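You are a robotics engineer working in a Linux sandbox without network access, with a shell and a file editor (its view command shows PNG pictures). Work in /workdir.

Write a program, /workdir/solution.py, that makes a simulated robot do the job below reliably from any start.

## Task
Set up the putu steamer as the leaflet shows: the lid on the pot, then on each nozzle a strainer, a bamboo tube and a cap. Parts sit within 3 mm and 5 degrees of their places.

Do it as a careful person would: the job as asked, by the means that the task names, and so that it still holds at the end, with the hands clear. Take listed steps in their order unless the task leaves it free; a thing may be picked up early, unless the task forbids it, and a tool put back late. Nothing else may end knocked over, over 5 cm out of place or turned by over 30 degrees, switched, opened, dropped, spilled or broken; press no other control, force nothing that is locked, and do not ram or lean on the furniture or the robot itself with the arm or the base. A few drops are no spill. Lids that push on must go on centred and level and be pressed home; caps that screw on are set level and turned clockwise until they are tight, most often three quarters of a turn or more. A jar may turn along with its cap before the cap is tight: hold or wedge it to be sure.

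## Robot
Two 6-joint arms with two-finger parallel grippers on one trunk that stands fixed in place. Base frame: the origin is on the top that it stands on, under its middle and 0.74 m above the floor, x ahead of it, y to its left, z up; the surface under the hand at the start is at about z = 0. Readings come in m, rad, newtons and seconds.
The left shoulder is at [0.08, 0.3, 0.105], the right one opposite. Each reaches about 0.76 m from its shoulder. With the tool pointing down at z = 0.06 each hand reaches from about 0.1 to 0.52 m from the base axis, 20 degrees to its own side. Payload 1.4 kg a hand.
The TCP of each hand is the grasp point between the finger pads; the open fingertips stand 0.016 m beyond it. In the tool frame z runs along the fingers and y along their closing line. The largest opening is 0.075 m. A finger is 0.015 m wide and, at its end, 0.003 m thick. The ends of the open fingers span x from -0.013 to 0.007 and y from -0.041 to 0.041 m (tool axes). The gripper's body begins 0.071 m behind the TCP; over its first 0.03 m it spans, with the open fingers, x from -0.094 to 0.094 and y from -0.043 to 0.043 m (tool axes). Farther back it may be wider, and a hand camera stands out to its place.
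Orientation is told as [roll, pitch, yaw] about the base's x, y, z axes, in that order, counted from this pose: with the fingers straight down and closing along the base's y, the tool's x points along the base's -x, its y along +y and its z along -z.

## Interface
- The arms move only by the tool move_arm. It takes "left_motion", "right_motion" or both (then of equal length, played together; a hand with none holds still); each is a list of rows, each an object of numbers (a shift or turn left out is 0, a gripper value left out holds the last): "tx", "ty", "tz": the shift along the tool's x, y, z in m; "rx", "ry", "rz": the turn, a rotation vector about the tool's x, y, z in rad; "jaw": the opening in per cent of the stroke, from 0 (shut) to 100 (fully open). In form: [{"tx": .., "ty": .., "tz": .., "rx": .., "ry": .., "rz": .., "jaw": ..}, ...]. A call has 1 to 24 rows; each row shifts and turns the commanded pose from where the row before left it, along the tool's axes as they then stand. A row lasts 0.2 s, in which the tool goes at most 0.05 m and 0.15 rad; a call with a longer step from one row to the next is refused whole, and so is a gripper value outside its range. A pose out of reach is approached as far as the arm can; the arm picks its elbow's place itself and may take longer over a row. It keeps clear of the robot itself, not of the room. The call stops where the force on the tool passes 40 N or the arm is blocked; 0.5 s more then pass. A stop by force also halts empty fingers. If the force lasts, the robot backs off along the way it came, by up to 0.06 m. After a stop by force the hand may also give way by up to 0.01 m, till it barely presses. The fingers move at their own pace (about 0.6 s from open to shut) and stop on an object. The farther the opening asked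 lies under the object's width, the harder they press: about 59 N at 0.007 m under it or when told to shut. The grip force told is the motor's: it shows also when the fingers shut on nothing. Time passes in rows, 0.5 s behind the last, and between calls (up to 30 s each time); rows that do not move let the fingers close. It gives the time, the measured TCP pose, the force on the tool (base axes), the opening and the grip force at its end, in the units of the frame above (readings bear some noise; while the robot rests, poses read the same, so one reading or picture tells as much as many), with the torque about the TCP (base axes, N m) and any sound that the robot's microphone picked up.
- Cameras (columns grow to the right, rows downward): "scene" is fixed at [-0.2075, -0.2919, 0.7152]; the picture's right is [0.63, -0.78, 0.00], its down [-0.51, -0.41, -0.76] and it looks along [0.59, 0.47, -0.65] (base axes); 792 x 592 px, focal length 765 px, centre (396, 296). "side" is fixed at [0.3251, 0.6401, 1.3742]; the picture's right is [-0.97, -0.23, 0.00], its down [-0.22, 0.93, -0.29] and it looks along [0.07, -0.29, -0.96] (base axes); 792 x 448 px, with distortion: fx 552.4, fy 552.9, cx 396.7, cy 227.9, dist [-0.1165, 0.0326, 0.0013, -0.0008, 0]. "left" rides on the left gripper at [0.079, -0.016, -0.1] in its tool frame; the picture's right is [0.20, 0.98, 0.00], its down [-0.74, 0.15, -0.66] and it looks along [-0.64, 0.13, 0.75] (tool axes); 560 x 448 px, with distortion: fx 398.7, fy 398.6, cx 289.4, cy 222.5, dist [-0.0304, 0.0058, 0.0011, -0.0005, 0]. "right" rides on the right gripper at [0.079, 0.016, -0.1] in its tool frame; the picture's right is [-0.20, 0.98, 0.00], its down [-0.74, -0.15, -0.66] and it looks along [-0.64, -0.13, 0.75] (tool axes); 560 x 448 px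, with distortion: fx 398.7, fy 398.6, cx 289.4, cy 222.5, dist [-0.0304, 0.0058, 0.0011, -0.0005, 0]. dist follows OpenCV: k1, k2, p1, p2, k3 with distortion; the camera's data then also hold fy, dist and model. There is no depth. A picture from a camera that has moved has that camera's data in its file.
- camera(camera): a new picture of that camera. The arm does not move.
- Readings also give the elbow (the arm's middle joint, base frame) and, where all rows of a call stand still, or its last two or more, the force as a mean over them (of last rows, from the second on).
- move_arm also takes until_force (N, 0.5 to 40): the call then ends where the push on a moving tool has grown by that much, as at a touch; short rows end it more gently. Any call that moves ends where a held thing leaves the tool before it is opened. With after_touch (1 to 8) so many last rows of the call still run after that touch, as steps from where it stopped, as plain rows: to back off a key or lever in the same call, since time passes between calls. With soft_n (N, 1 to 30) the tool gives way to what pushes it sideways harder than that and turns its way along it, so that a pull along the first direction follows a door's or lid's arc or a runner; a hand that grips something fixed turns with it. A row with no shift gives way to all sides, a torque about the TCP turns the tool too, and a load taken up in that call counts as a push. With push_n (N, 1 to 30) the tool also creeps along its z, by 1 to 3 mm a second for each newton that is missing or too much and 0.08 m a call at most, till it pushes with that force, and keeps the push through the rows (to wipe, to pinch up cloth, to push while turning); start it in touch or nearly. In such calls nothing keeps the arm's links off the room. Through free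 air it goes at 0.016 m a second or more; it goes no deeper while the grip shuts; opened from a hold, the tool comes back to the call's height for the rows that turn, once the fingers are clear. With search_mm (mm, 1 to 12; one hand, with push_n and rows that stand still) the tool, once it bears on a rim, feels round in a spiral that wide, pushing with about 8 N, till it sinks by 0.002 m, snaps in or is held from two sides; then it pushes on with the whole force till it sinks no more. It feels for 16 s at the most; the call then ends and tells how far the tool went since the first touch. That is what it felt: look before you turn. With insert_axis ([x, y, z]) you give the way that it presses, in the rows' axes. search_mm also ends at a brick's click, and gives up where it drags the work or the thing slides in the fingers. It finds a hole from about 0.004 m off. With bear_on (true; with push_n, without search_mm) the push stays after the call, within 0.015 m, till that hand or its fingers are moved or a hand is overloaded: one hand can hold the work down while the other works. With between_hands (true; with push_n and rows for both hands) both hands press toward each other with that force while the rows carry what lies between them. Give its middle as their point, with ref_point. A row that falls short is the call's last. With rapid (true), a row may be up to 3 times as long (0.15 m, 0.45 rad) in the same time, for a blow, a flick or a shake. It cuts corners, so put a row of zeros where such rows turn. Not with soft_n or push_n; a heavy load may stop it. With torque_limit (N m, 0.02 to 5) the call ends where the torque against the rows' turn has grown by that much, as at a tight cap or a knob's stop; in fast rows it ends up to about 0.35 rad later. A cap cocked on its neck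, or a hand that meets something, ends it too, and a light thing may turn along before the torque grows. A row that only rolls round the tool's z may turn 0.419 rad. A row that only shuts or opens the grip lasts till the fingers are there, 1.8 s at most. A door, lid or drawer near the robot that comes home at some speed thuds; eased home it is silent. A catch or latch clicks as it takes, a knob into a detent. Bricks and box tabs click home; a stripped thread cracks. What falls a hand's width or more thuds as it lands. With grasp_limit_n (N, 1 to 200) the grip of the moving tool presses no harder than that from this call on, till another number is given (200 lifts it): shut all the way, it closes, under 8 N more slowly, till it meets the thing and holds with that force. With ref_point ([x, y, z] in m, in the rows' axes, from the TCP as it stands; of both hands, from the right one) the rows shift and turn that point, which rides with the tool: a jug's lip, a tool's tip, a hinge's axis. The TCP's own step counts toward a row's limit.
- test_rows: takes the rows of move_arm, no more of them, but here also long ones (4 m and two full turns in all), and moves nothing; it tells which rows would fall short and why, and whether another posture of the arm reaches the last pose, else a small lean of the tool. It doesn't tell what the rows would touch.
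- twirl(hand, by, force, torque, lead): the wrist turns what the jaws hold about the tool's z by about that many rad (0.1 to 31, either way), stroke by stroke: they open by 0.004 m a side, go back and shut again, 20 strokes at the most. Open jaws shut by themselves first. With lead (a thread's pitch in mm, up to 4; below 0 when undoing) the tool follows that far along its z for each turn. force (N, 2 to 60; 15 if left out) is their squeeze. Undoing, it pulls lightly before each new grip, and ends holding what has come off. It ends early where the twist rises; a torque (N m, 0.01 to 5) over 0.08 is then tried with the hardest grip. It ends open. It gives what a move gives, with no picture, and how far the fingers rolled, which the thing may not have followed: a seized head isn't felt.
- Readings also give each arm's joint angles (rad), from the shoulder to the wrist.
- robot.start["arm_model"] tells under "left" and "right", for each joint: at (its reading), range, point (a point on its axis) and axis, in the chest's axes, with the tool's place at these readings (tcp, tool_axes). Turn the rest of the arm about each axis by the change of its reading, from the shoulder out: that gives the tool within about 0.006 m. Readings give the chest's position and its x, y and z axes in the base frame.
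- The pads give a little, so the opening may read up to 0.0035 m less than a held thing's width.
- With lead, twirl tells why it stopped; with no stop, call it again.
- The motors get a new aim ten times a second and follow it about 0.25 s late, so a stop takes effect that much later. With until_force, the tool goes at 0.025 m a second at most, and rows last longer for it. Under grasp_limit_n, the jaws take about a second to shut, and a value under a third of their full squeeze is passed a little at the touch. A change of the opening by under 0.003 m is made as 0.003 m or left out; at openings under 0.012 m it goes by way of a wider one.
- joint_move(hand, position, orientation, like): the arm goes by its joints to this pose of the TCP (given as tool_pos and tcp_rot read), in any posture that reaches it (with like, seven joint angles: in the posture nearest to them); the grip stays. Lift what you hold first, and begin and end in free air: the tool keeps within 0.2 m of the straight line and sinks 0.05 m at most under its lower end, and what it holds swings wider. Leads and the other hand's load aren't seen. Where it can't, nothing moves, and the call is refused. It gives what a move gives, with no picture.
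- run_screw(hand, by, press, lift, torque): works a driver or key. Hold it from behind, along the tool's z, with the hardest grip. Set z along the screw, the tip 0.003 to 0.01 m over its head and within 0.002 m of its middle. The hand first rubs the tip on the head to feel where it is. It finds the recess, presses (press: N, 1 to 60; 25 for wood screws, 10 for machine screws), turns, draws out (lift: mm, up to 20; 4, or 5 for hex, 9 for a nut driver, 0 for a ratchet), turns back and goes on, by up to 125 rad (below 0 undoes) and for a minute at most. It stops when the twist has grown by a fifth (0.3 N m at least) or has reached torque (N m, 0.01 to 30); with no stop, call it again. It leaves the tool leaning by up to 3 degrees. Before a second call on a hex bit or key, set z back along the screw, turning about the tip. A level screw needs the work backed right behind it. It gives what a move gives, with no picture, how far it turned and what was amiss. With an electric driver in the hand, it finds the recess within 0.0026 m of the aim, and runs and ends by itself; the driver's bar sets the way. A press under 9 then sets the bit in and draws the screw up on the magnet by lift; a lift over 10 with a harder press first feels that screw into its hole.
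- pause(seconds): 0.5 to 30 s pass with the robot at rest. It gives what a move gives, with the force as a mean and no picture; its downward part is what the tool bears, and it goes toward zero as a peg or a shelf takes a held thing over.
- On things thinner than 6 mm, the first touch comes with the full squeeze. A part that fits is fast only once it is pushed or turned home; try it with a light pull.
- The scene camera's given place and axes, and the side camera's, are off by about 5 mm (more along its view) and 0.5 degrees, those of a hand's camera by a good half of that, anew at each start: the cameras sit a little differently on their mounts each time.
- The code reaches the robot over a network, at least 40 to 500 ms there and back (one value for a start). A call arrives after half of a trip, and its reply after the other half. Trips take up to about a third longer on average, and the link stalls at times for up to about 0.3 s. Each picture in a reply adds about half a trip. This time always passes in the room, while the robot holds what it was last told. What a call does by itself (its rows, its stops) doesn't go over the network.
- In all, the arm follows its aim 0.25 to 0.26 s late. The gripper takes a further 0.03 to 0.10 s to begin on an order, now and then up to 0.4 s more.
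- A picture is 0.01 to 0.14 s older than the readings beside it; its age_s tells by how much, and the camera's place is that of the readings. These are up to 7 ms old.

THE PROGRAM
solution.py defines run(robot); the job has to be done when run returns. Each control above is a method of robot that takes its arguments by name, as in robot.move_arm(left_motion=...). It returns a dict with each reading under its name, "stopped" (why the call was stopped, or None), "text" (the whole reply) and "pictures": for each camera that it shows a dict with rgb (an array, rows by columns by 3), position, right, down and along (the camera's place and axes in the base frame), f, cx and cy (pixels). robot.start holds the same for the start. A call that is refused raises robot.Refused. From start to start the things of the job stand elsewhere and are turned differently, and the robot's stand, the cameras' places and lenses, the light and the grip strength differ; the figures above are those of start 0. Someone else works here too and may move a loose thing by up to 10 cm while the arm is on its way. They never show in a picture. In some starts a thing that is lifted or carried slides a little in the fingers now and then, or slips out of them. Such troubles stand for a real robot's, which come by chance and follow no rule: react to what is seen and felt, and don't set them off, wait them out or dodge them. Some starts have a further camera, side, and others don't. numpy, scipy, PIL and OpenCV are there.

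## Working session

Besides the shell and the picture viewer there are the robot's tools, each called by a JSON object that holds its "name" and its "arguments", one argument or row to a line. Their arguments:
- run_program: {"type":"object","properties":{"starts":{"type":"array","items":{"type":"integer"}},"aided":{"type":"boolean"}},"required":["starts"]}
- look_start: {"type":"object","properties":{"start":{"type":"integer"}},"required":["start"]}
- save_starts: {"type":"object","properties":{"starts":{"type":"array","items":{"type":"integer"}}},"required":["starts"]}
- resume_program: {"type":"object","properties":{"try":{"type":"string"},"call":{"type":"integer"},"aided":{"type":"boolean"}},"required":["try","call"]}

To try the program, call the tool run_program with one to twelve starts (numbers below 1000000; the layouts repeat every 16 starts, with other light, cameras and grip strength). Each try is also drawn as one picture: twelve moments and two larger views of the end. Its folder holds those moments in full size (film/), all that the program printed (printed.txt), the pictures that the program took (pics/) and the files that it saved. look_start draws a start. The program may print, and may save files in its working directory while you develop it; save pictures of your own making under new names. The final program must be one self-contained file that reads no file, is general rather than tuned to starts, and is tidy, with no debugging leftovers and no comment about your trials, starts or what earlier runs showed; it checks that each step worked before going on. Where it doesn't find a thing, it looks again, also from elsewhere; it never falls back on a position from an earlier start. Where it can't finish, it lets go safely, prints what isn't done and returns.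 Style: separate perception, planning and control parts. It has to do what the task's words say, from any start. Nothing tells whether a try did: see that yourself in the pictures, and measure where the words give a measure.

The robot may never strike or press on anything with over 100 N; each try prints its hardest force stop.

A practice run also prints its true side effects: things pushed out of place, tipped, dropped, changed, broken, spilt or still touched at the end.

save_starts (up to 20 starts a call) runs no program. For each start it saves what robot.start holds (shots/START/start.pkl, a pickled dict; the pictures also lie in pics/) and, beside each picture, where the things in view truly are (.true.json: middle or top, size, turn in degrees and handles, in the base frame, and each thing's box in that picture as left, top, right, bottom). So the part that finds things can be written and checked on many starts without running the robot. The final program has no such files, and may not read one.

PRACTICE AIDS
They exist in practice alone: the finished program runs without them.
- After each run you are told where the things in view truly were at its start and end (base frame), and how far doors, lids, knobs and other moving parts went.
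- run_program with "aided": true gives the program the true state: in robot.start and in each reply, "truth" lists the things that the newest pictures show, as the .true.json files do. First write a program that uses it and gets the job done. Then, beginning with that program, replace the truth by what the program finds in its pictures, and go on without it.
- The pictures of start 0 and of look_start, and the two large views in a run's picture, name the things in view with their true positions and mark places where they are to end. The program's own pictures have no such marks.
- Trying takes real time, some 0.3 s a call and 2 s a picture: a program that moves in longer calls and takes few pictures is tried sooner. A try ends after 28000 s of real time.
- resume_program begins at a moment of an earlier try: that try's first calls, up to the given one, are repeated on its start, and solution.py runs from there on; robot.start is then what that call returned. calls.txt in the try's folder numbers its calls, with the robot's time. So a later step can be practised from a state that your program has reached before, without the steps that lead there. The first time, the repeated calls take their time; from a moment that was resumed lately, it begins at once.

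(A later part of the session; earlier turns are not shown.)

```bash
cd /workdir/dev; cat src/h_plan.py src/i_hand.py
```

```text
# ======================================================================================================
# Planning
# ======================================================================================================

TABLE = "table"
TILTS = DEG * np.arange(-45, 56, 5)
HEADINGS = DEG * np.arange(-180, 180, 12)
ROOMY = 18 * MM
CRUISE = 0.095
WALL = Solid(np.array(list(itertools.product((-1.5, 1.5), (0.12, 1), (-1, 2)))))


Plan = collections.namedtuple("Plan", "hand thing grip target")


def grip_pose(heading, tilt):
    """The tool's pose when the ends of its pads close about the z axis and reach down to the origin."""
    on_axis = -3 + 8 * np.clip(tilt / (45 * DEG), -1, 1)
    above_lowest = np.maximum((7 - on_axis) * np.sin(tilt), (-13 - on_axis) * np.sin(tilt))
    pad_end = MM * np.stack(np.broadcast_arrays(on_axis, 0, 16), axis=-1)
    return raised(pose(rotation=tool_rotation(heading, tilt)) @ pose(-pad_end), MM * above_lowest)


def upright_tilt(grip):
    """The tool's tilt at which a thing that it holds in this way stands upright."""
    return np.arctan2(-grip[..., 2, 0], -grip[..., 2, 2])


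def backed_off(tool, handle):
    """The pose from which the open hand comes down on a part, and to which it leaves again."""
    way = [0, 0, 1] - tool[..., :3, 2]
    return shifted(tool, way / np.maximum(way[..., 2:], 1) * (handle.rise + 20 * MM))


def wide_opening(handle):
    return min(handle.width + 24 * MM, FULL_OPENING)


def narrow_opening(handle):
    return handle.width + 12 * MM


class Trouble(Exception):
    """A step can't be done, or didn't go as planned."""


class Seat:
    """Where a part belongs: a pose on the thing that carries it.

    depth: how far the part sinks from where it could first touch; around: what else it comes close to.
    """

    headings = HEADINGS

    def __init__(self, base, offset, depth, around=(), nozzle=None):
        self.base, self.offset, self.depth, self.nozzle = base, pose(offset), depth, nozzle
        self.near = [base, *around]

    def frame(self):
        return self.base.frame() @ self.offset

    def tools(self, part, grips, headings):
        """The tool's poses that put a part, held in these ways, on the seat."""
        return self.frame() @ standing([0, 0, 0], headings) @ grips

    def miss(self, thing):
        """The level shift from the seat to a thing, the thing's height above it, and its lean."""
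        local = inverse(self.frame()) @ thing.frame()
        return self.frame()[:3, :2] @ local[:2, 3], local[2, 3], lean_of(local)

    def bears(self, thing):
        """Whether a thing sits in the seat."""
        aside, height, lean = self.miss(thing)
        if thing.part is LID:
            return np.linalg.norm(aside) < 15 * MM and abs(height) < 2.5 * MM and lean < 1.2 * DEG
        return np.linalg.norm(aside) < 3.5 * MM and abs(height) < 2.7 * MM and lean < 4 * DEG


class Spot:
    """A free place on the table, and the lean with which a part is to be put there."""

    near, depth = (TABLE,), 0.0

    def __init__(self, place, lean, headings=HEADINGS):
        self.place, self.lean, self.headings = place, lean, headings

    def tools(self, part, grips, headings):
        """The tool's poses that rest a part, held in these ways, on the spot or bring it as low as the fingers go."""
        first, second = (wrapped(upright_tilt(grips) + lean) for lean in (self.lean, -self.lean))
        turned = tool_rotation(headings, np.where(np.abs(first - 5 * DEG) < np.abs(second - 5 * DEG), first, second))
        tools = part.resting(self.place, turned @ inverse(grips)[..., :3, :3]) @ grips
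        return raised(tools, np.maximum(2 * MM - carry(tools, FINGER_CORNERS[:4])[..., 2].min(axis=-1), 0))


class Planner:
    """Finds grips, viewpoints and ways for one arm that keep clear of all that is known."""

    def __init__(self, world, arm):
        self.world, self.arm = world, arm
        self.chance = np.random.default_rng(0)
        self.whim = 0.0  # how much chance has a say in the choice of a grip

    def obstacles(self):
        """For each obstacle: its key, its shape, the pose of the room in its frame, and the margin to keep."""
        world = self.world
        found = [(thing, thing.part, inverse(thing.frame()), (3 if thing.confirmed else 20) * MM)
                 for thing in world.things if thing.carrier is not self.arm]
        found += [(arm, arm.beads(), np.eye(4), 25 * MM) for arm in world.arms.values() if arm is not self.arm]
        if world.leaflet is not None:
            found += [(shape, shape, inverse(world.leaflet), 12 * MM) for shape in (LEAFLET, WALL)]
        return found + [(None, Beads(STAND_BEADS), np.eye(4), 8 * MM)]

    def clearance(self, joints, opening, near=(), load=None, without=None):
        """The room to spare at each of many postures. The fingers may come close to the things in `near`, and
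        a load (its part and its poses in the tool's frame) may touch them."""
        centres, radii = self.arm.outline(joints, opening)
        index = np.arange(len(radii))
        fingers, hand = index < 2 * len(FINGER_BEADS), index < 2 * len(FINGER_BEADS) + len(self.arm.model.hand_beads)
        trunk = ~hand & (index < hand.sum() + 7)
        own = np.linalg.norm(centres[:, hand, None] - centres[:, None, trunk], axis=-1) - radii[trunk]
        least = (own.min(axis=-1) - radii[hand]).min(axis=-1) - 5 * MM
        carried = np.zeros(len(radii), bool)
        if load:
            spheres = load[0].beads()
            extra = carry(self.arm.tool(joints) @ load[1], spheres[:, :3])
            own = np.linalg.norm(extra[:, :, None] - centres[:, None, trunk], axis=-1) - radii[trunk]
            least = np.minimum(least, (own.min(axis=-1) - spheres[:, 3]).min(axis=-1) - 5 * MM)
            centres, radii = np.concatenate([centres, extra], axis=1), np.r_[radii, spheres[:, 3]]
            fingers, trunk = np.pad(fingers, (0, len(spheres))), np.pad(trunk, (0, len(spheres)))
            carried = np.pad(carried, (0, len(spheres)), constant_values=True)
        centres, radii, fingers, carried = centres[:, ~trunk], radii[~trunk], fingers[~trunk], carried[~trunk]
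        gaps = [(TABLE, centres[..., 2] - radii, 2 * MM)]
        gaps += [(key, shape.distance(carry(frame, centres)) - radii, margin)
                 for key, shape, frame, margin in self.obstacles() if key is not without or key is None]
        for key, gap, margin in gaps:
            spare = gap - margin
            if key in near:
                spare = np.where(carried | fingers & (gap > -0.5 * MM), np.inf, spare)
            least = np.minimum(least, spare.min(axis=-1))
        return least

    def worth(self, tools, opening, **options):
        """How good each of many rows of tool poses is for the arm: negative where it can't or mustn't take them."""
        joints = self.arm.solve(tools)
        leeway = self.arm.model.leeway(joints).min(axis=-1)
        scores = np.full(len(tools), -1.0)
        good = leeway > 0.03
        if good.any():
            if options.get("load"):
                part, grips = options["load"]
                options["load"] = part, np.repeat(np.broadcast_to(grips, (len(tools), 4, 4))[good], tools.shape[1], axis=0)
            room = self.clearance(joints[good].reshape(-1, 6), opening, **options).reshape(good.sum(), -1).min(axis=1)
            turned = np.abs(joints[good, 0, 4] - np.pi / 2) + 0.5 * np.abs(joints[good, 0, 5])
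            scores[good] = np.where(room < 0, -1, 0.5 + np.sqrt(np.clip(room / ROOMY, 0, 1))
                                    + np.sqrt(np.minimum(leeway[good] / 0.35, 1)) - 0.15 * turned)
        return scores

    def placings(self, thing, handle, target, grips, headings):
        """Tool poses that put a thing, held in these ways, on a seat or a spot, and their worth."""
        tools = target.tools(thing.part, grips, headings)
        options = dict(near=target.near, without=thing)
        going = self.worth(np.stack([tools, raised(tools, target.depth + 15 * MM)], axis=1), handle.width,
                           load=(thing.part, inverse(grips)), **options)
        leaving = self.worth(np.stack([tools, backed_off(tools, handle)], axis=1), narrow_opening(handle), **options)
        return tools, np.minimum(going, leaving)

    def pickings(self, thing, grips):
        """The worth of taking a thing from where it is in these ways; the camera should keep it in sight."""
        tools = thing.frame() @ grips
        start = backed_off(tools, thing.handle)
        way = np.stack([tools, blend(tools, start, 0.5), start, raised(tools, 25 * MM)], axis=1)
        near = [TABLE] + [other for other in self.world.things
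                          if other.part.distance(carry(inverse(other.frame()), thing.position)) < 12 * MM]
        scores = self.worth(way, wide_opening(thing.handle), near=near)
        top = thing.position + [0, 0, 2 * thing.part.depth(thing.frame())]
        for poses, gain in ((start, 0.6), (tools, 0.3)):
            lenses, blocked = (poses @ self.arm.lens())[:, :3, 3], np.zeros(len(grips), bool)
            for shape, frame in self.world.bodies(near):
                blocked |= shape.hides(carry(inverse(frame), lenses), carry(inverse(frame), top), 8 * MM)
            scores += gain * (~blocked & (scores > 0))
        return scores

    @staticmethod
    def grips(thing):
        """The ways to hold a thing, as poses of the tool in its frame; the closing line crosses the thing's axis."""
        headings, tilts = (values.ravel() for values in np.meshgrid(HEADINGS, TILTS))
        if not thing.fallen:
            return raised(grip_pose(headings, tilts), thing.handle.height)
        frame = thing.frame()
        square = np.abs(np.sin(headings) * np.sin(lean_of(frame))) < 0.1
        ends = carry(frame, [0, 0, thing.handle.height])
        ends[2] = max(ends[2] - 10 * MM, thing.position[2] + 2.5 * MM)
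        return inverse(frame) @ shifted(grip_pose(headings[square] + bearing(frame[:3, 2]), tilts[square]), ends)

    def grip(self, thing, targets):
        """The best grip for taking a thing and putting it on the first target that allows one: its worth, the
        grip and the target; or None."""
        grips = self.grips(thing)
        taking = self.pickings(thing, grips)
        grips, taking = grips[taking > 0], taking[taking > 0]
        if not len(grips):
            return None
        taking += self.whim * self.chance.random(len(grips)) - 0.8 * np.arccos(-(thing.frame() @ grips)[:, 2, 2].clip(-1, 1))
        _, examples, kind = np.unique(np.rint(upright_tilt(grips) / (5 * DEG)), return_index=True, return_inverse=True)
        for target in targets:
            headings = np.tile(target.headings, len(examples))
            held = np.repeat(grips[examples], len(target.headings), axis=0)
            putting = self.placings(thing, thing.handle, target, held, headings)[1].reshape(len(examples), -1).max(axis=1)
            if putting.max() > 0:
                scores = np.where(putting[kind] > 0, taking + putting[kind], -np.inf)
                return scores.max(), grips[scores.argmax()], target
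        return None

    def room_for(self, thing, places):
        """The gap that a thing would leave to all others at these places on the table."""
        shapes = self.world.bodies([thing]) + [(Beads(STAND_BEADS), np.eye(4))]
        gaps = [shape.distance(carry(inverse(frame), places * [1, 1, 0] + [0, 0, 0.01])) for shape, frame in shapes]
        return np.min(gaps, axis=0) - thing.part.radius

    def free_places(self, thing, toward):
        """Free places for a thing, the nearest to a point first. They lie among the places where things have
        stood, and so on the table top."""
        hull = ConvexHull(np.array(self.world.footprints)[:, :2], qhull_options="QJ").equations
        places = SEARCH_GRID[(SEARCH_GRID[:, :2] @ hull[:, :2].T + hull[:, 2]).max(axis=1) < 0] * [1, 1, 0]
        room = self.room_for(thing, places)
        order = np.argsort(np.linalg.norm(places - toward, axis=1) - 3 * np.minimum(room, 0.06))
        return places[order[room[order] > 15 * MM]]

    def raking(self, thing):
        """Four poses in which the shut fingers come down behind a far thing and draw it nearer; or None."""
        hooks = thing.part.hooks
        if not len(hooks):
            return None
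        radial = bearing(thing.position - self.arm.model.origin)
        hook, heading, tilt, roll = (values.ravel() for values in np.meshgrid(
            np.arange(len(hooks)), radial + DEG * np.arange(-40, 41, 10), DEG * np.arange(30, 59, 4), [-np.pi / 2, np.pi / 2]))
        outwards = carry(standing([0, 0, 0], heading), [1, 0, 0])
        tips = carry(thing.frame(), hooks[:, [0, 1, 3]])[hook] + (hooks[hook, 2:3] + 7 * MM) * outwards
        tools = pose(tips, tool_rotation(heading, tilt) @ turn_about(2, roll)) @ pose(MM * np.array([3, 0, -16]))
        drawn = shifted(tools, -45 * MM * outwards)
        ways = np.stack([raised(tools, 20 * MM), tools, drawn, raised(drawn, 30 * MM)], axis=1)
        scores = self.worth(ways, 0.0, near=[TABLE, thing])
        scores[self.room_for(thing, thing.position - 45 * MM * outwards) < 5 * MM] = -1
        return ways[np.argmax(np.where(scores > 0, scores - 2 * tilt, -np.inf))] if scores.max() > 0 else None

    def viewpoint(self, targets, weights):
        """The posture, well above the table, from which the hand's camera best sees some points, and how well
        it sees each of them."""
        arm, count = self.arm, 4000
        swing, out = self.chance.uniform(-1.5, 1.5, count), self.chance.uniform(0.15, 0.6, count)
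        places = np.c_[out * np.cos(swing), out * np.sin(swing), self.chance.uniform(0.02, 0.22, count)]
        joints = arm.solve(pose(arm.model.origin + places, tool_rotation(swing + self.chance.normal(0, 0.6, count),
                                                                         self.chance.uniform(-0.1, 0.8, count))))
        joints = joints[arm.model.leeway(joints) > 0.1]
        cameras = arm.tool(joints) @ arm.lens()
        seen = carry(inverse(cameras), targets)
        distance = np.linalg.norm(seen, axis=-1)
        slant = np.abs(seen[..., :2]) / np.maximum(seen[..., 2:], 1e-3) / [0.62, 0.48]
        steepness = (cameras[:, None, 2, 3] - targets[:, 2]) / distance
        quality = (np.clip(4 * (1 - slant.max(axis=-1)), 0, 1) * np.clip(4 * (steepness - 0.3), 0, 1)
                   * np.clip((0.6 - distance) / 0.3, 0, 1))
        effort = 1 - 0.04 * np.abs(joints - arm.joints).sum(axis=1)
        best = np.argsort(-quality @ weights * effort)[:400]
        best = best[(self.clearance(joints[best], arm.opening) > ROOMY)
                    & (self.headroom(joints[best], arm.opening) > CRUISE + 10 * MM)][:30]
        scores = []
        for index in best:
            covers = [(shape, arm.tool(joints[index])) for shape in arm.model.fingers(arm.opening) + [PALM]]
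            for shape, frame in covers + self.world.bodies():
                points, eye = carry(inverse(frame), targets), carry(inverse(frame), cameras[index, :3, 3])
                quality[index] *= ~shape.hides(points, eye, 5 * MM) | (shape.distance(points) < 6 * MM)
            scores.append(quality[index] @ weights * effort[index])
        if max(scores, default=0) <= 0:
            raise Trouble(f"the {arm.side} hand finds no place to look from")
        return joints[best[np.argmax(scores)]], quality[best[np.argmax(scores)]]

    def headroom(self, joints, opening, load=None):
        """How high the hand and its load are above the table at each of many postures."""
        centres, radii = self.arm.outline(joints, opening)
        least = (centres[..., 2] - radii)[:, :2 * len(FINGER_BEADS) + len(self.arm.model.hand_beads)].min(axis=1)
        return np.minimum(least, (self.arm.tool(joints) @ load[1])[:, 2, 3]) if load else least

    def route(self, goal, opening):
        """Postures from the present one to a goal between which the joints can move evenly, and whether the
        way is roomy. The hand climbs over the work and keeps its distance, as far as there is such a way."""
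        held = self.world.held(self.arm)
        load = held and (held.part, held.local())
        ends = np.array([self.arm.joints, goal])
        rooms, heights = self.clearance(ends, opening, load=load), self.headroom(ends, opening, load)
        tips = self.arm.tool(ends)[:, :3, 3]

        def clear(joints, climb, widening):
            away = self.arm.tool(joints)[:, None, :3, 3] - tips
            floor = heights - 5 * MM + climb * np.maximum(np.linalg.norm(away[..., :2], axis=-1) - 0.04, 0)
            wanted = np.minimum(rooms, widening * ROOMY) - 3 * MM + 0.2 * widening * np.linalg.norm(away, axis=-1)
            return ((self.headroom(joints, opening, load) >= np.minimum(floor.min(axis=1), CRUISE))
                    & (self.clearance(joints, opening, load=load) >= np.minimum(wanted.min(axis=1), widening * ROOMY)))

        nodes = np.vstack([ends, self.waypoints(*ends)])
        for demands in ((1.0, 1.0), (0.0, 1.0), (0.0, 0.25)):
            postures = shortest_way(nodes, lambda joints: clear(joints, *demands))
            if postures is not None:
                return postures, demands[1] == 1
        raise Trouble(f"the {self.arm.side} arm finds no clear way")

    def waypoints(self, start, goal):
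        """Postures above, around and between two others."""
        found, count = [], 50
        for posture in (start, (start + goal) / 2, goal):
            tool = self.arm.tool(posture)
            rises = self.chance.uniform(0.01, 0.2, (count, 1))
            shifts = rises * ([0, 0, 1] + self.chance.normal(size=(count, 3)) * 0.4)
            turns = 4 * rises * self.chance.random((count, 1)) * -tool[:3, 1] * self.chance.integers(2, size=(count, 1))
            found += [self.arm.solve(pose(tool[:3, 3] + shifts, turn(turns) @ tool[:3, :3])),
                      self.arm.solve(raised(tool, rises[:6, 0])), posture + self.chance.normal(size=(count, 6)) * 2.5 * rises]
        joints = np.vstack(found)
        joints = joints[self.arm.model.leeway(joints) > 0.05]
        return joints[self.arm.tool(joints)[:, 2, 2] < -0.15]


def shortest_way(nodes, clear):
    """A way from the first of some postures to the second by way of others, or None; `clear` tests postures."""
    @functools.cache
    def passable(first, last):
        return clear(np.linspace(nodes[first], nodes[last], 3 + int(np.abs(nodes[last] - nodes[first]).max() / 0.03))).all()

    if passable(0, 1):
        return nodes[:2]
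    nodes = nodes[clear(nodes) | (np.arange(len(nodes)) < 2)]
    lengths = cdist(*[nodes * [1.5, 1.5, 1.2, 0.7, 0.6, 0.4]] * 2)
    costs = 0.05 + lengths + 0.5 * lengths ** 2
    for _ in range(200):
        totals, onward = dijkstra(costs, indices=1, return_predecessors=True)
        if np.isinf(totals[0]):
            break
        way = [0]
        while way[-1] != 1:
            way.append(onward[way[-1]])
        blocked = [pair for pair in zip(way, way[1:]) if not passable(*pair)]
        if not blocked:
            short = [0]
            while short[-1] != 1:
                short.append(next(node for node in way[::-1] if passable(short[-1], node)))
            return nodes[short]
        for first, last in blocked:
            costs[first, last] = costs[last, first] = 0
    return None


# ======================================================================================================
# Control
# ======================================================================================================

class Hand:
    """Moves one arm and its gripper. The joints are soft, so the arm is told to go beyond where it is to be."""

    COMPLIANCE = np.array([0.013, 0.013, 0.013, 0.09, 0.09, 0.09])
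    ROW_SHIFT, ROW_TURN, ROWS = 0.045, 0.135, 21

    def __init__(self, robot, world, arm):
        self.robot, self.arm, self.planner = robot, arm, Planner(world, arm)
        self.told = None
        self.trim = np.zeros(6)
        self.handle = None

    def grips(self):
        """Whether the fingers are as far apart as the handle is wide that they were closed on."""
        return abs(self.arm.opening + 1.5 * MM - self.handle.width) < 3.5 * MM

    def call(self, control, **arguments):
        """Makes a call that moves this arm. Returns why it stopped early, if it did."""
        arm = self.arm
        try:
            reply = getattr(self.robot, control)(**arguments)
        except self.robot.Refused as refusal:
            raise Trouble(f"the {arm.side} arm refused a move: {refusal}") from refusal
        arm.note(read_pose(reply, arm.side))
        arm.opening = reply[arm.side + "_finger_gap"]
        if reply["stopped"]:
            self.told = None
        return reply["stopped"]

    def order(self, joints):
        """What to tell the joints so that they come to these readings."""
        model = self.arm.model
        return joints + self.trim + self.COMPLIANCE * (model.torques(joints, 0) - model.torques(joints, self.arm.load))

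    def anchor(self):
        """Tells the arm its pose outright, so that later rows start from a known command."""
        self.trim = np.zeros(6)
        model = self.arm.model
        told = np.clip(self.order(self.arm.joints), model.LOW + 0.01, model.HIGH - 0.01)
        tool = model.tool(told)
        angles = Rotation.from_matrix(tool[:3, :3] @ TOOL_DOWN).as_euler("xyz")
        self.call("joint_move", hand=self.arm.side, position=tool[:3, 3].tolist(), orientation=angles.tolist(),
                  like=np.insert(told, 2, 0).tolist())
        self.told = told

    def play(self, postures, pace=1.0, opening=None, **options):
        """Moves evenly through some postures, starting and ending gently. Returns why it stopped early, if it did."""
        model = self.arm.model
        if np.isnan(postures).any() or model.leeway(np.array(postures)[-1]) < -0.05:
            raise Trouble(f"a pose is out of the {self.arm.side} arm's reach")
        known = self.told is not None
        corners = np.vstack([self.told if known else self.order(self.arm.joints), self.order(np.array(postures))])
        path = np.vstack([np.linspace(a, b, 12, endpoint=False) for a, b in zip(corners, corners[1:])] + [corners[-1]])
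        tools = model.tool(path)
        sizes = np.linalg.norm(step_between(tools[:-1], tools[1:]).reshape(-1, 2, 3), axis=-1)
        length = np.r_[0, np.cumsum((sizes / [self.ROW_TURN, self.ROW_SHIFT]).max(axis=1) + 1e-9)]
        calls = int(length[-1] / pace * np.pi / 2 / (self.ROWS - 2)) + 1
        count = int(length[-1] / pace * np.pi / 2 / calls) + 2
        for call in range(calls):
            marks = (call + (1 - np.cos(np.linspace(0, np.pi, count + 1))) / 2) / calls * length[-1]
            told = np.array([np.interp(marks, length, angles) for angles in path.T]).T
            tools = model.tool(told)
            rows = [dict(zip(("rx", "ry", "rz", "tx", "ty", "tz"), step.tolist()))
                    for step in step_between(tools[:-1], tools[1:])]
            if opening is not None:
                rows[0]["jaw"] = 100 * opening / FULL_OPENING
            self.told = told[-1] if known else None
            stopped = self.call("move_arm", **{self.arm.side + "_motion": rows + [{}] * 2}, **options)
            if stopped:
                return stopped
        return None

    def move(self, postures, pace=1.0, **options):
        stopped = self.play(postures, pace, **options)
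        if stopped:
            raise Trouble(stopped)
        if self.arm.load and not self.grips():
            raise Trouble(f"the {self.arm.side} hand has lost what it held")

    def travel(self, goal, opening=None):
        """Goes to a posture by a clear way."""
        if np.isnan(goal).any():
            raise Trouble(f"a pose is out of the {self.arm.side} arm's reach")
        if self.told is None:
            self.anchor()
        if opening is not None and opening < self.arm.opening:
            self.set_opening(opening)
        postures, roomy = self.planner.route(goal, max(self.arm.opening, opening or 0))
        self.trim = np.zeros(6)
        self.move(postures[1:], 0.3 if not roomy else 0.5 if self.arm.load else 0.9, opening=opening)

    def straight(self, tool):
        """Postures along the straight way to a pose of the tool."""
        return self.arm.solve(blend(self.arm.tool(), tool, [0.25, 0.5, 0.75, 1]))

    def settle(self, tool, tolerance=0.8 * MM):
        """Goes to a pose that is close by, and makes up for what the joints' friction leaves."""
        goal = self.arm.solve(tool)
        self.move(self.straight(tool), 0.3)
        for _ in range(4):
            miss = tool[:3, 3] - self.arm.tool()[:3, 3]
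            if np.linalg.norm(miss * [1, 1, 0.6]) < tolerance:
                break
            self.trim = self.trim + 0.7 * np.clip(goal - self.arm.joints, -0.03, 0.03)
            self.move([goal], 0.3)

    def wiggle(self, tool, reach):
        """Circles level about a pose, outwards and back, so that a part on a rim finds its way in."""
        shares = np.linspace(0, 1, 25)[1:]
        radii = reach * np.minimum(1, 4 * np.minimum(shares, 1 - shares))
        offsets = radii[:, None] * carry(standing([0, 0, 0], 4 * np.pi * shares), [1, 0, 0])
        self.move(self.arm.solve(shifted(tool, offsets)), 0.12)

    def set_opening(self, opening, **options):
        rows = [{"jaw": 100 * opening / FULL_OPENING}]
        self.call("move_arm", **{self.arm.side + "_motion": rows}, **options)
```

```bash
cd /workdir/dev; cat src/j_job.py; cat fake.py vl.py rep.py ed.py
```

```text
# ======================================================================================================
# The job
# ======================================================================================================

REST = np.array([0, -0.3, 1.6, 1.2, np.pi / 2, 0])
STEP_LIMIT = 45
SETBACK_LIMIT = 8


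class Job:
    """Works through the leaflet's steps, going by what is seen to be in place."""

    def __init__(self, robot):
        self.robot = robot
        self.world = World(robot.start)
        self.sight = Sight(robot, self.world)
        self.hands = [Hand(robot, self.world, arm) for arm in self.world.arms.values()]
        self.hand = self.hands[0]
        self.views = {hand: 0 for hand in self.hands}

    # --- the order of work ---

    def do(self):
        """Does the job as far as it can be done, and leaves the hands empty and clear."""
        self.begin()
        setbacks = 0
        for _ in range(STEP_LIMIT):
            try:
                if self.step():
                    return
                setbacks = 0
            except Trouble as trouble:
                print("Setback:", trouble)
                setbacks += 1
                self.recover()
            if setbacks >= SETBACK_LIMIT:
                break
            for hand in self.hands:
                hand.planner.whim = 0.3 * max(setbacks - 1, 0)
        with contextlib.suppress(Trouble):
            self.rest()

    def step(self):
        """Does the next thing that is needed. Tells whether the job is done."""
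        self.survey()
        self.audit()
        part, seats = self.next_step()
        if part:
            self.fill(part, seats)
            return False
        self.inspect()
        self.rest()
        self.sight.look_round()
        return not self.next_step()[0]

    def undone(self):
        """The parts that aren't in their places."""
        lacking = {part: part.count - sum(bool(thing.seat) for thing in self.world.of(part))
                   for part in (LID, STRAINER, TUBE, CAP)}
        return [f"{count} of {part.count} {part.name}s" if part.count > 1 else f"the {part.name}"
                for part, count in lacking.items() if count]

    def placed(self, part, nozzle=None):
        return next((thing for thing in self.world.of(part) if thing.seat and thing.seat.nozzle == nozzle), None)

    def next_step(self):
        """The kind of part that comes next, and the seats that still lack one."""
        pots, lid = self.world.of(POT), self.placed(LID)
        if not lid:
            return LID, [Seat(pot, [0, 0, 67 * MM], 8 * MM) for pot in pots[:1]]
        for part in (STRAINER, TUBE, CAP):
            seats = []
            for nozzle, (x, y) in enumerate(MM * NOZZLES):
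                if self.placed(part, nozzle):
                    continue
                if part is STRAINER:
                    seats.append(Seat(lid, [x, y, 23 * MM], 8 * MM, [lid.carrier], nozzle))
                elif part is TUBE:
                    seats.append(Seat(lid, [x, y, 11 * MM], 25 * MM, [lid.carrier, self.placed(STRAINER, nozzle)], nozzle))
                else:
                    seats.append(Seat(self.placed(TUBE, nozzle), [0, 0, 72 * MM], 8 * MM, [], nozzle))
            if seats:
                return part, seats
        return None, []

    def fill(self, part, seats):
        """Puts one part on one of some seats, or else brings one a step closer to that."""
        self.sight.look_round()
        things = [thing for thing in self.world.loose(part) if thing.confirmed]
        if not things or not seats:
            raise Trouble(f"no {part.name} is found" if seats else "the pot isn't found")
        strays = [thing for thing in things if thing.position[2] > 0.05]
        for choice in filter(None, (strays, things)):
            plan = self.onward_plan(choice, seats) or self.relay_plan(choice, seats)
            if plan:
                return self.carry_out(plan)
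        for thing, hand in itertools.product(things, self.hands):
            if not thing.fallen and hand.planner.raking(thing) is not None:
                return self.rake(hand, thing)
        raise Trouble(f"no {part.name} can be reached")

    # --- choosing a hand, a thing, a grip and a target ---

    def direct_plan(self, things, targets):
        """A plan for one of some things and the first target that allows one; the hand at work comes first."""
        for hand in sorted(self.hands, key=lambda hand: hand is not self.hand):
            found = [(hand.planner.grip(thing, targets), thing) for thing in things]
            found = [(targets.index(entry[2]), -entry[0], Plan(hand, thing, *entry[1:])) for entry, thing in found if entry]
            if found:
                return min(found, key=lambda entry: entry[:2])[2]
        return None

    def onward_plan(self, things, seats):
        """A plan that seats a thing, the far seats first, or else turns a fallen one towards upright."""
        origin = self.hand.arm.model.origin
        plan = self.direct_plan([thing for thing in things if not thing.fallen],
                                sorted(seats, key=lambda seat: -flat_distance(seat.frame()[:3, 3], origin)))
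        for thing in things:
            if thing.fallen and not plan:
                leans = [max(lean_of(thing.frame()) - turn * DEG, 0) for turn in (92, 78)]
                leans += [np.pi - lean for lean in leans if thing.part is TUBE]
                places = self.handy_places(thing)
                plan = self.direct_plan([thing], [Spot(place, lean) for lean in leans for place in places])
        return plan

    def handy_places(self, thing):
        """Free places on the table at a good distance from the nearer arm, on the side of a thing."""
        origin = min((hand.arm.model.origin for hand in self.hands), key=lambda at: flat_distance(at, thing.position))
        toward = (origin + 0.3 * unit((thing.position - origin) * [1, 1, 0])) * [1, 1, 0]
        return self.hand.planner.free_places(thing, toward)[:60:6]

    def relay_plan(self, things, seats):
        """A plan that moves a thing to a place on the table from which there is an onward plan."""
        for thing in things:
            midway = self.hand.planner.free_places(thing, (thing.position + seats[0].frame()[:3, 3]) / 2)[:60:3]
            for place in self.handy_places(thing) if thing.fallen else midway:
                spot = Spot(place, lean_of(thing.frame()) if thing.fallen else 0.0)
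                plan = self.direct_plan([thing], [spot])
                if not plan:
                    continue
                tools, worth = plan.hand.planner.placings(thing, thing.handle, spot, plan.grip, HEADINGS)
                for index in np.argsort(-worth)[:min((worth > 0).sum(), 9 if thing.fallen else 1):3]:
                    with thing.imagined(tools[index] @ inverse(plan.grip)):
                        if self.onward_plan([thing], seats):
                            spot.headings = HEADINGS[index] + DEG * np.array([0, -5, 5]) if thing.fallen else HEADINGS
                            return plan
        return None

    # --- looking ---

    def begin(self):
        """Takes in the first pictures, and draws both hands back from the work."""
        for name in [*self.world.fixed, *self.world.arms]:
            self.sight.look(name, self.robot.start)
        for hand in self.hands:
            arm = hand.arm
            with contextlib.suppress(Trouble):
                inwards = unit((arm.model.origin - arm.tool()[:3, 3]) * [1, 1, 0])
                hand.move(hand.straight(shifted(arm.tool(), 0.07 * inwards + [0, 0, 0.04])), 0.6)
                self.sight.look(arm.side)
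                hand.travel(REST)
                self.sight.look(arm.side)
        self.sight.look_round()

    def survey(self):
        """Looks from place to place until all parts are found and the arm's errors are known."""
        world, sight, hand = self.world, self.sight, self.hand
        interest = {}
        for _ in range(8):
            things = [thing for thing in world.things if not thing.carrier or thing.part is LID]
            unsure = [not thing.carrier and (not thing.confirmed or thing.misses > 0) for thing in things]
            missing = any(len(world.of(part)) < part.count for part in PARTS)
            if not any(unsure) and not missing and self.views[hand] >= 3:
                return
            targets = np.vstack([SEARCH_GRID] + [carry(thing.frame(), [0, 0, thing.part.patch[1]]) for thing in things])
            weights = [(1.0 if doubt else 0.15) * interest.get(thing, 1) for thing, doubt in zip(things, unsure)]
            posture, quality = hand.planner.viewpoint(
                targets, np.r_[5 * missing * sight.promise / sight.promise.sum(), weights])
            sight.promise *= 1 - 0.7 * quality[:len(SEARCH_GRID)]
            for thing, share in zip(things, quality[len(SEARCH_GRID):]):
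                interest[thing] = interest.get(thing, 1) * (1 - 0.7 * share)
            hand.travel(posture, FULL_OPENING)
            sight.look(hand.arm.side)
            self.views[hand] += 1
            if self.views[hand] == 3:
                sight.leaflet_merit = 0.0
            if missing:
                sight.look_round()

    def inspect(self):
        """Looks at the finished steamer from close by."""
        hand = self.hand
        with contextlib.suppress(Trouble):
            tops = np.array([carry(thing.frame(), thing.part.middle) for thing in self.world.of(CAP) + self.world.of(TUBE)])
            hand.travel(hand.planner.viewpoint(tops, np.ones(len(tops)))[0], FULL_OPENING)
            self.sight.look(hand.arm.side)
        self.audit()

    def audit(self):
        """Counts as placed what is seen to sit in its seat, and no longer what is seen to have left it."""
        for thing in list(self.world.things):
            if thing.seat and not self.world.bears(thing):
                if thing.misses > 5 and thing.part is not LID:
                    self.sight.lose_fallen(thing)
                elif not thing.seat.bears(thing):
                    thing.seat = None
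                    thing.put(thing.frame(), spreads(2, 2, 2, 2))
        part, seats = self.next_step()
        for seat in seats:
            for thing in [thing for thing in self.world.loose(part) if thing.confirmed and seat.bears(thing)][:1]:
                self.assign(thing, seat)
                self.fix(thing, seat)

    def check(self, thing):
        """Looks with the hand's camera; a thing has to be where it was, unless it is hidden. Tells which it is."""
        verdict = self.sight.look(self.hand.arm.side).get(thing)
        if verdict not in ("seen", "hidden") or thing not in self.world.things:
            raise Trouble(f"the {thing.part.name} isn't where it was")
        return verdict == "seen"

    def watch(self, thing):
        """Looks how a thing lies in the fingers, where it may have slid."""
        thing.loosen(1, 0.5, 1, 1)
        seen = self.check(thing)
        if thing.part is LID or not seen:
            self.sight.look_round()

    @staticmethod
    def assign(thing, seat):
        """Expects a thing at a seat."""
        frame = seat.frame() @ standing([0, 0, 0], yaw_of(inverse(seat.frame()) @ thing.frame()))
        thing.put(frame, spreads(3, 0.01 if thing.part.round else 5, 2.5, 3), seat.base)

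    @staticmethod
    def fix(thing, seat):
        """Counts a thing as placed."""
        thing.level(seat.offset[2, 3])
        thing.seat, thing.misses = seat, 0

    # --- handling ---

    def rest(self):
        self.hand.travel(REST)

    def switch_to(self, hand):
        if hand is not self.hand:
            self.rest()
            self.hand = hand
            self.survey()

    def carry_out(self, plan):
        self.switch_to(plan.hand)
        self.take(plan.thing, plan.grip)
        if isinstance(plan.target, Seat):
            self.put(plan.thing, plan.target)
        else:
            self.lay(plan.thing, plan.target)

    def take(self, thing, grip):
        """Takes a thing and lifts it clear."""
        hand, arm, part, handle = self.hand, self.hand.arm, thing.part, thing.handle
        hand.travel(arm.solve(backed_off(thing.frame() @ grip, handle)), wide_opening(handle))
        if not self.check(thing):
            self.sight.look_round()
        if thing not in self.world.things or hand.planner.pickings(thing, grip[None])[0] < 0:
            raise Trouble(f"the planned grip on the {part.name} doesn't fit any more")
        hand.settle(backed_off(thing.frame() @ grip, handle), 3 * MM)
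        hand.move(hand.straight(raised(thing.frame() @ grip, 3 * MM)), 0.3, until_force=12)
        self.check(thing)
        hand.settle(thing.frame() @ grip, 1.2 * MM)
        hand.handle = handle
        hand.set_opening(0, grasp_limit_n=200 if part is LID else 30)
        if not hand.grips():
            thing.misses += 1
            raise Trouble(f"the fingers haven't closed on the {part.name}")
        lifted = hand.straight(raised(arm.tool(), (45 if thing.position[2] > 0.05 else 25) * MM))
        thing.put(thing.frame(), spreads(1, 1, 1.5, 0.7), arm)
        arm.load = part.mass
        hand.move([arm.joints, *lifted], 0.25)
        self.watch(thing)

    def bring(self, thing, target):
        """Carries the thing in the hand over a target. Returns how the tool's pose there follows from a height."""
        hand = self.hand
        worth = hand.planner.placings(thing, hand.handle, target, inverse(thing.local()), target.headings)[1]
        if worth.max() < 0:
            raise Trouble(f"the {thing.part.name} can't be put down there as it lies in the fingers")

        def above(height):
            return raised(target.tools(thing.part, inverse(thing.local()), target.headings[worth.argmax()]), height)

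        hand.travel(hand.arm.solve(above(target.depth + 15 * MM)))
        return above

    def put(self, thing, seat):
        """Seats the thing in the hand, lets go and checks the result."""
        hand, arm, part = self.hand, self.hand.arm, thing.part

        def miss():
            self.watch(thing)
            if seat.base not in self.world.things or seat.base.misses > 2:
                raise Trouble(f"the {seat.base.part.name} isn't where it was")
            return seat.miss(thing)

        above = self.bring(thing, seat)
        miss()
        # A heavy part drifts outwards as its weight comes off the soft arm.
        aim = 2.7 * MM * part.mass * unit((arm.model.origin - thing.position) * [1, 1, 0])
        for reach in MM * np.array([4, 6, 8, 10] if part is LID else [3, 4, 5]):
            for _ in range(4):
                hand.settle(shifted(above(seat.depth + 4 * MM), aim))
                aside, _, lean = miss()
                if np.linalg.norm(aside - aim) < 1.2 * MM and lean < 1.2 * DEG:
                    break
            hand.move(hand.straight(shifted(above(-3 * MM), aim)), 0.12)
            aside, height, _ = miss()
            if height > 2.3 * MM:
                hand.wiggle(shifted(above(-3 * MM), -np.clip(1.5 * aside, -reach, reach)), reach)
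                height = miss()[1]
            if height <= 2.3 * MM:
                return self.release(thing, seat)
            aim = np.clip(aim - 0.5 * aside, -2 * MM, 2 * MM)
            hand.move(hand.straight(raised(arm.tool(), 10 * MM)), 0.2)
        raise Trouble(f"the {part.name} doesn't go into its seat")

    def let_go(self):
        """Opens the fingers, after the arm has stopped bearing what they hold."""
        hand, arm = self.hand, self.hand.arm
        heavy, arm.load = arm.load > 0.2, 0.0
        if heavy:
            hand.play([arm.joints], 0.2)
        hand.set_opening(narrow_opening(hand.handle))

    def release(self, thing, seat):
        """Lets go of a thing on its seat, backs off and checks how it sits."""
        hand = self.hand
        self.let_go()
        self.assign(thing, seat)
        hand.move(hand.straight(backed_off(hand.arm.tool(), hand.handle)), 0.3)
        self.check(thing)
        if not seat.bears(thing):
            raise Trouble(f"the {thing.part.name} doesn't sit right")
        self.fix(thing, seat)

    def lay(self, thing, spot):
        """Puts the thing in the hand on the table, and looks how it has come to rest."""
        hand = self.hand
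        above = self.bring(thing, spot)
        thing.loosen(1, 0.5, 1, 1)
        self.sight.look(hand.arm.side)
        hand.settle(above(5 * MM), 2 * MM)
        hand.move(hand.straight(above(-2 * MM)), 0.12)
        self.let_go()
        self.sight.lose(thing)
        hand.move(hand.straight(backed_off(hand.arm.tool(), hand.handle)), 0.3)
        self.sight.look(hand.arm.side)
        self.sight.look_round()

    def rake(self, hand, thing):
        """Draws a thing that lies too far off for a grip nearer, with the tips of the shut fingers."""
        self.switch_to(hand)
        for stage in range(2):
            way = hand.planner.raking(thing)
            if way is None:
                raise Trouble(f"the {thing.part.name} can't be reached")
            hand.travel(hand.arm.solve(way[0]), 0.0)
            self.check(thing)
        press = (8 + 20 * thing.part.mass) * MM
        hand.settle(way[0], 1.5 * MM)
        hand.move(hand.straight(raised(way[1], -press)), 0.15)
        hand.move(hand.straight(raised(way[2], -press)), 0.12)
        self.sight.lose(thing)
        hand.move(hand.straight(way[3]), 0.3)
        self.sight.look_round()

    def set_down(self, thing):
        """Puts the thing in the hand on the nearest free place of the table, upright if it can be."""
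        hand, planner = self.hand, self.hand.planner
        for lean, place in itertools.product((0.0, lean_of(thing.frame())), planner.free_places(thing, thing.position)[:90:2]):
            spot = Spot(place, lean)
            if planner.placings(thing, hand.handle, spot, inverse(thing.local()), HEADINGS)[1].max() > 1.2:
                return self.lay(thing, spot)
        raise Trouble(f"there is no place to set the {thing.part.name} down")

    def recover(self):
        """Brings the hand back to free air, empty."""
        hand, arm = self.hand, self.hand.arm
        thing = self.world.held(arm)
        for _ in range(3):
            if thing and thing is self.world.held(arm) and hand.grips():
                with contextlib.suppress(Trouble):
                    hand.move(hand.straight(raised(arm.tool(), 15 * MM)), 0.2)
                with contextlib.suppress(Trouble):
                    return self.set_down(thing)
        with contextlib.suppress(Trouble):
            if thing and thing is self.world.held(arm):
                self.sight.lose_fallen(thing)
                self.let_go()
                self.suspect_seats(thing)
            for other in self.world.things:
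                if other.carrier and not other.seat:
                    other.put(other.frame(), spreads(3, 3, 3, 3))
            if arm.tool()[2, 3] < 0.21:
                hand.play(hand.straight(backed_off(arm.tool(), TUBE.handle)), 0.3)
        self.sight.look(arm.side)
        self.sight.look_round()

    def suspect_seats(self, fallen):
        """A thing that fell close to a free seat may have landed there."""
        part, seats = self.next_step()
        for seat in seats:
            if part is fallen.part and flat_distance(seat.frame()[:3, 3], fallen.position) < part.radius + 20 * MM:
                frame = standing(seat.frame()[:3, 3] + [0, 0, 3 * MM], yaw_of(fallen.frame()))
                self.world.things.append(Thing(part, self.world.belief, frame, spreads(6, 0.01 if part.round else 10, 5, 5)))


def run(robot):
    job = Job(robot)
    job.do()
    undone = job.undone()
    print("Not in place: " + ", ".join(undone) + "." if undone else "The steamer is set up.")
# kinematic dry run: checks the code paths without the simulator
import sys,os,pickle
sys.path.insert(0,'/workdir'); os.makedirs('/tmp/fake',exist_ok=True); os.chdir('/tmp/fake')
import solution as S, numpy as np
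from scipy.spatial.transform import Rotation
class R:
    class Refused(Exception): pass
    def __init__(s,n):
        s.start=pickle.load(open(f'/workdir/shots/{n}/start.pkl','rb')); s.T={k:S.read_pose(s.start,k) for k in('left','right')}; s.gap=dict(left=.075,right=.075); s.n=0
    def rep(s):
        d=dict(time_s=0,stopped=None)
        for k,T in s.T.items(): d.update({k+'_tool_pos':T[:3,3].tolist(),k+'_tcp_rot':Rotation.from_matrix(T[:3,:3]@S.TOOL_DOWN).as_euler('xyz').tolist(),k+'_finger_gap':s.gap[k],k+'_wrist_force':[0,0,0]})
        return d
    def joint_move(s,hand,position,orientation,like): s.T[hand]=S.pose(position,Rotation.from_euler('xyz',orientation).as_matrix()@S.TOOL_DOWN); return s.rep()
    def move_arm(s,**k):
        for side in s.T:
            rows=k.get(side+'_motion',[]); assert len(rows)<=24
            for r in rows:
                st=np.array([r.get(a,0.) for a in('rx','ry','rz','tx','ty','tz')]); assert np.linalg.norm(st[:3])<=.15 and np.linalg.norm(st[3:])<=.05,st
                s.T[side]=s.T[side]@S.nudge(st)
        return s.rep()
    def camera(s,camera):
        d=dict(s.start['pictures'][camera])
        if camera in s.T:
            s.n+=1
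            if s.n>int(sys.argv[2]): raise SystemExit
            C=s.T[camera]@S.inverse(S.read_pose(s.start,camera))@S.reported_pose(d); d.update(position=C[:3,3],right=C[:3,0],down=C[:3,1],along=C[:3,2],rgb=np.full_like(d['rgb'],100))
        return dict(pictures={camera:d})
S.run(R(int(sys.argv[1])))
# view looks: vl.py size cols run:n[:part] ...
from lib import *
def replay(run,n):
    d=loadlook(run,n); w=d['world']; pic=Picture(d['data']); arm=w.arms.get(d['name'])
    if arm: arm.note(pic.reported@inverse(arm.mount))
    return d,w,View(w,d['name'],pic,d['palettes'][d['name']])
if __name__=='__main__':
  ims=[]; size=int(sys.argv[1])
  for a in sys.argv[3:]:
    run,n,*p=a.split(':'); d,w,v=replay(run+'' if '_' in run else run,n); items=[]; txt=a+' '
    for th in sorted(w.things,key=lambda t:PARTS.index(t.part)):
        v.last=None; r=v.follow(th)
        if v.last is not None and (not p or p[0]=='all' or th.part.name.startswith(p[0])): items.append((th.part,v.last.frame)); txt+=f'{th.part.name[:3]}:{r[0]}{v.last.support:.2f} '
    if p and p[0] not in('all','none') and items: items=[min(items,key=lambda i:np.linalg.norm(i[1][:3,3]))]
    im=overlay(v.picture,items,size,full=not p or p[0] in('all','none'),text=txt)
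    ims.append(im[::-1,::-1].copy() if 0 else im)
  grid(ims,int(sys.argv[2]))
import sys,glob,re
for d in sorted(glob.glob(f'/workdir/runs/{sys.argv[1]}_*'),key=lambda d:int(d.split('start')[1])):
    L=open(d+'/log.txt').read().split('\n'); P=open(d+'/printed.txt').read()
    t=[l for l in L if l.startswith('    c')]
    print('==',d.split('/')[-1],'placed',sum(l.startswith('release') for l in L),P.strip().split('\n')[-1][:80],'|',t[-1].split()[:2] if t else '','looks',sum(l.startswith('  #') for l in L))
    last=''
    for i,l in enumerate(L):
        if re.match(r'(take|put|release|fill|rest|lay|rake|begin|inspect)',l): last=l.split('(')[0]
        if l.startswith('TROUBLE') or 'Error' in l or re.search(r'\*:(MISSED|GONE|HIDDEN)',l): print('   ',i+1,last,'|',l[:170] if not l.startswith('  #') else l.split()[0]+' '+re.search(r'\S+\*:\S+',l).group(0))
def sub(f,a,b):
    f='/workdir/dev/'+(f if '/' in f or f=='hook.py' else 'src/'+f); s=open(f).read(); assert s.count(a)==1,(f,a,s.count(a)); open(f,'w').write(s.replace(a,b))
def span(f,a,z,b):
    f='/workdir/dev/'+(f if '/' in f or f=='hook.py' else 'src/'+f); s=open(f).read(); assert s.count(a)==1,(f,a,s.count(a)); i=s.index(a); j=s.index(z,i+1) if z else len(s); open(f,'w').write(s[:i]+b+s[j:])
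```

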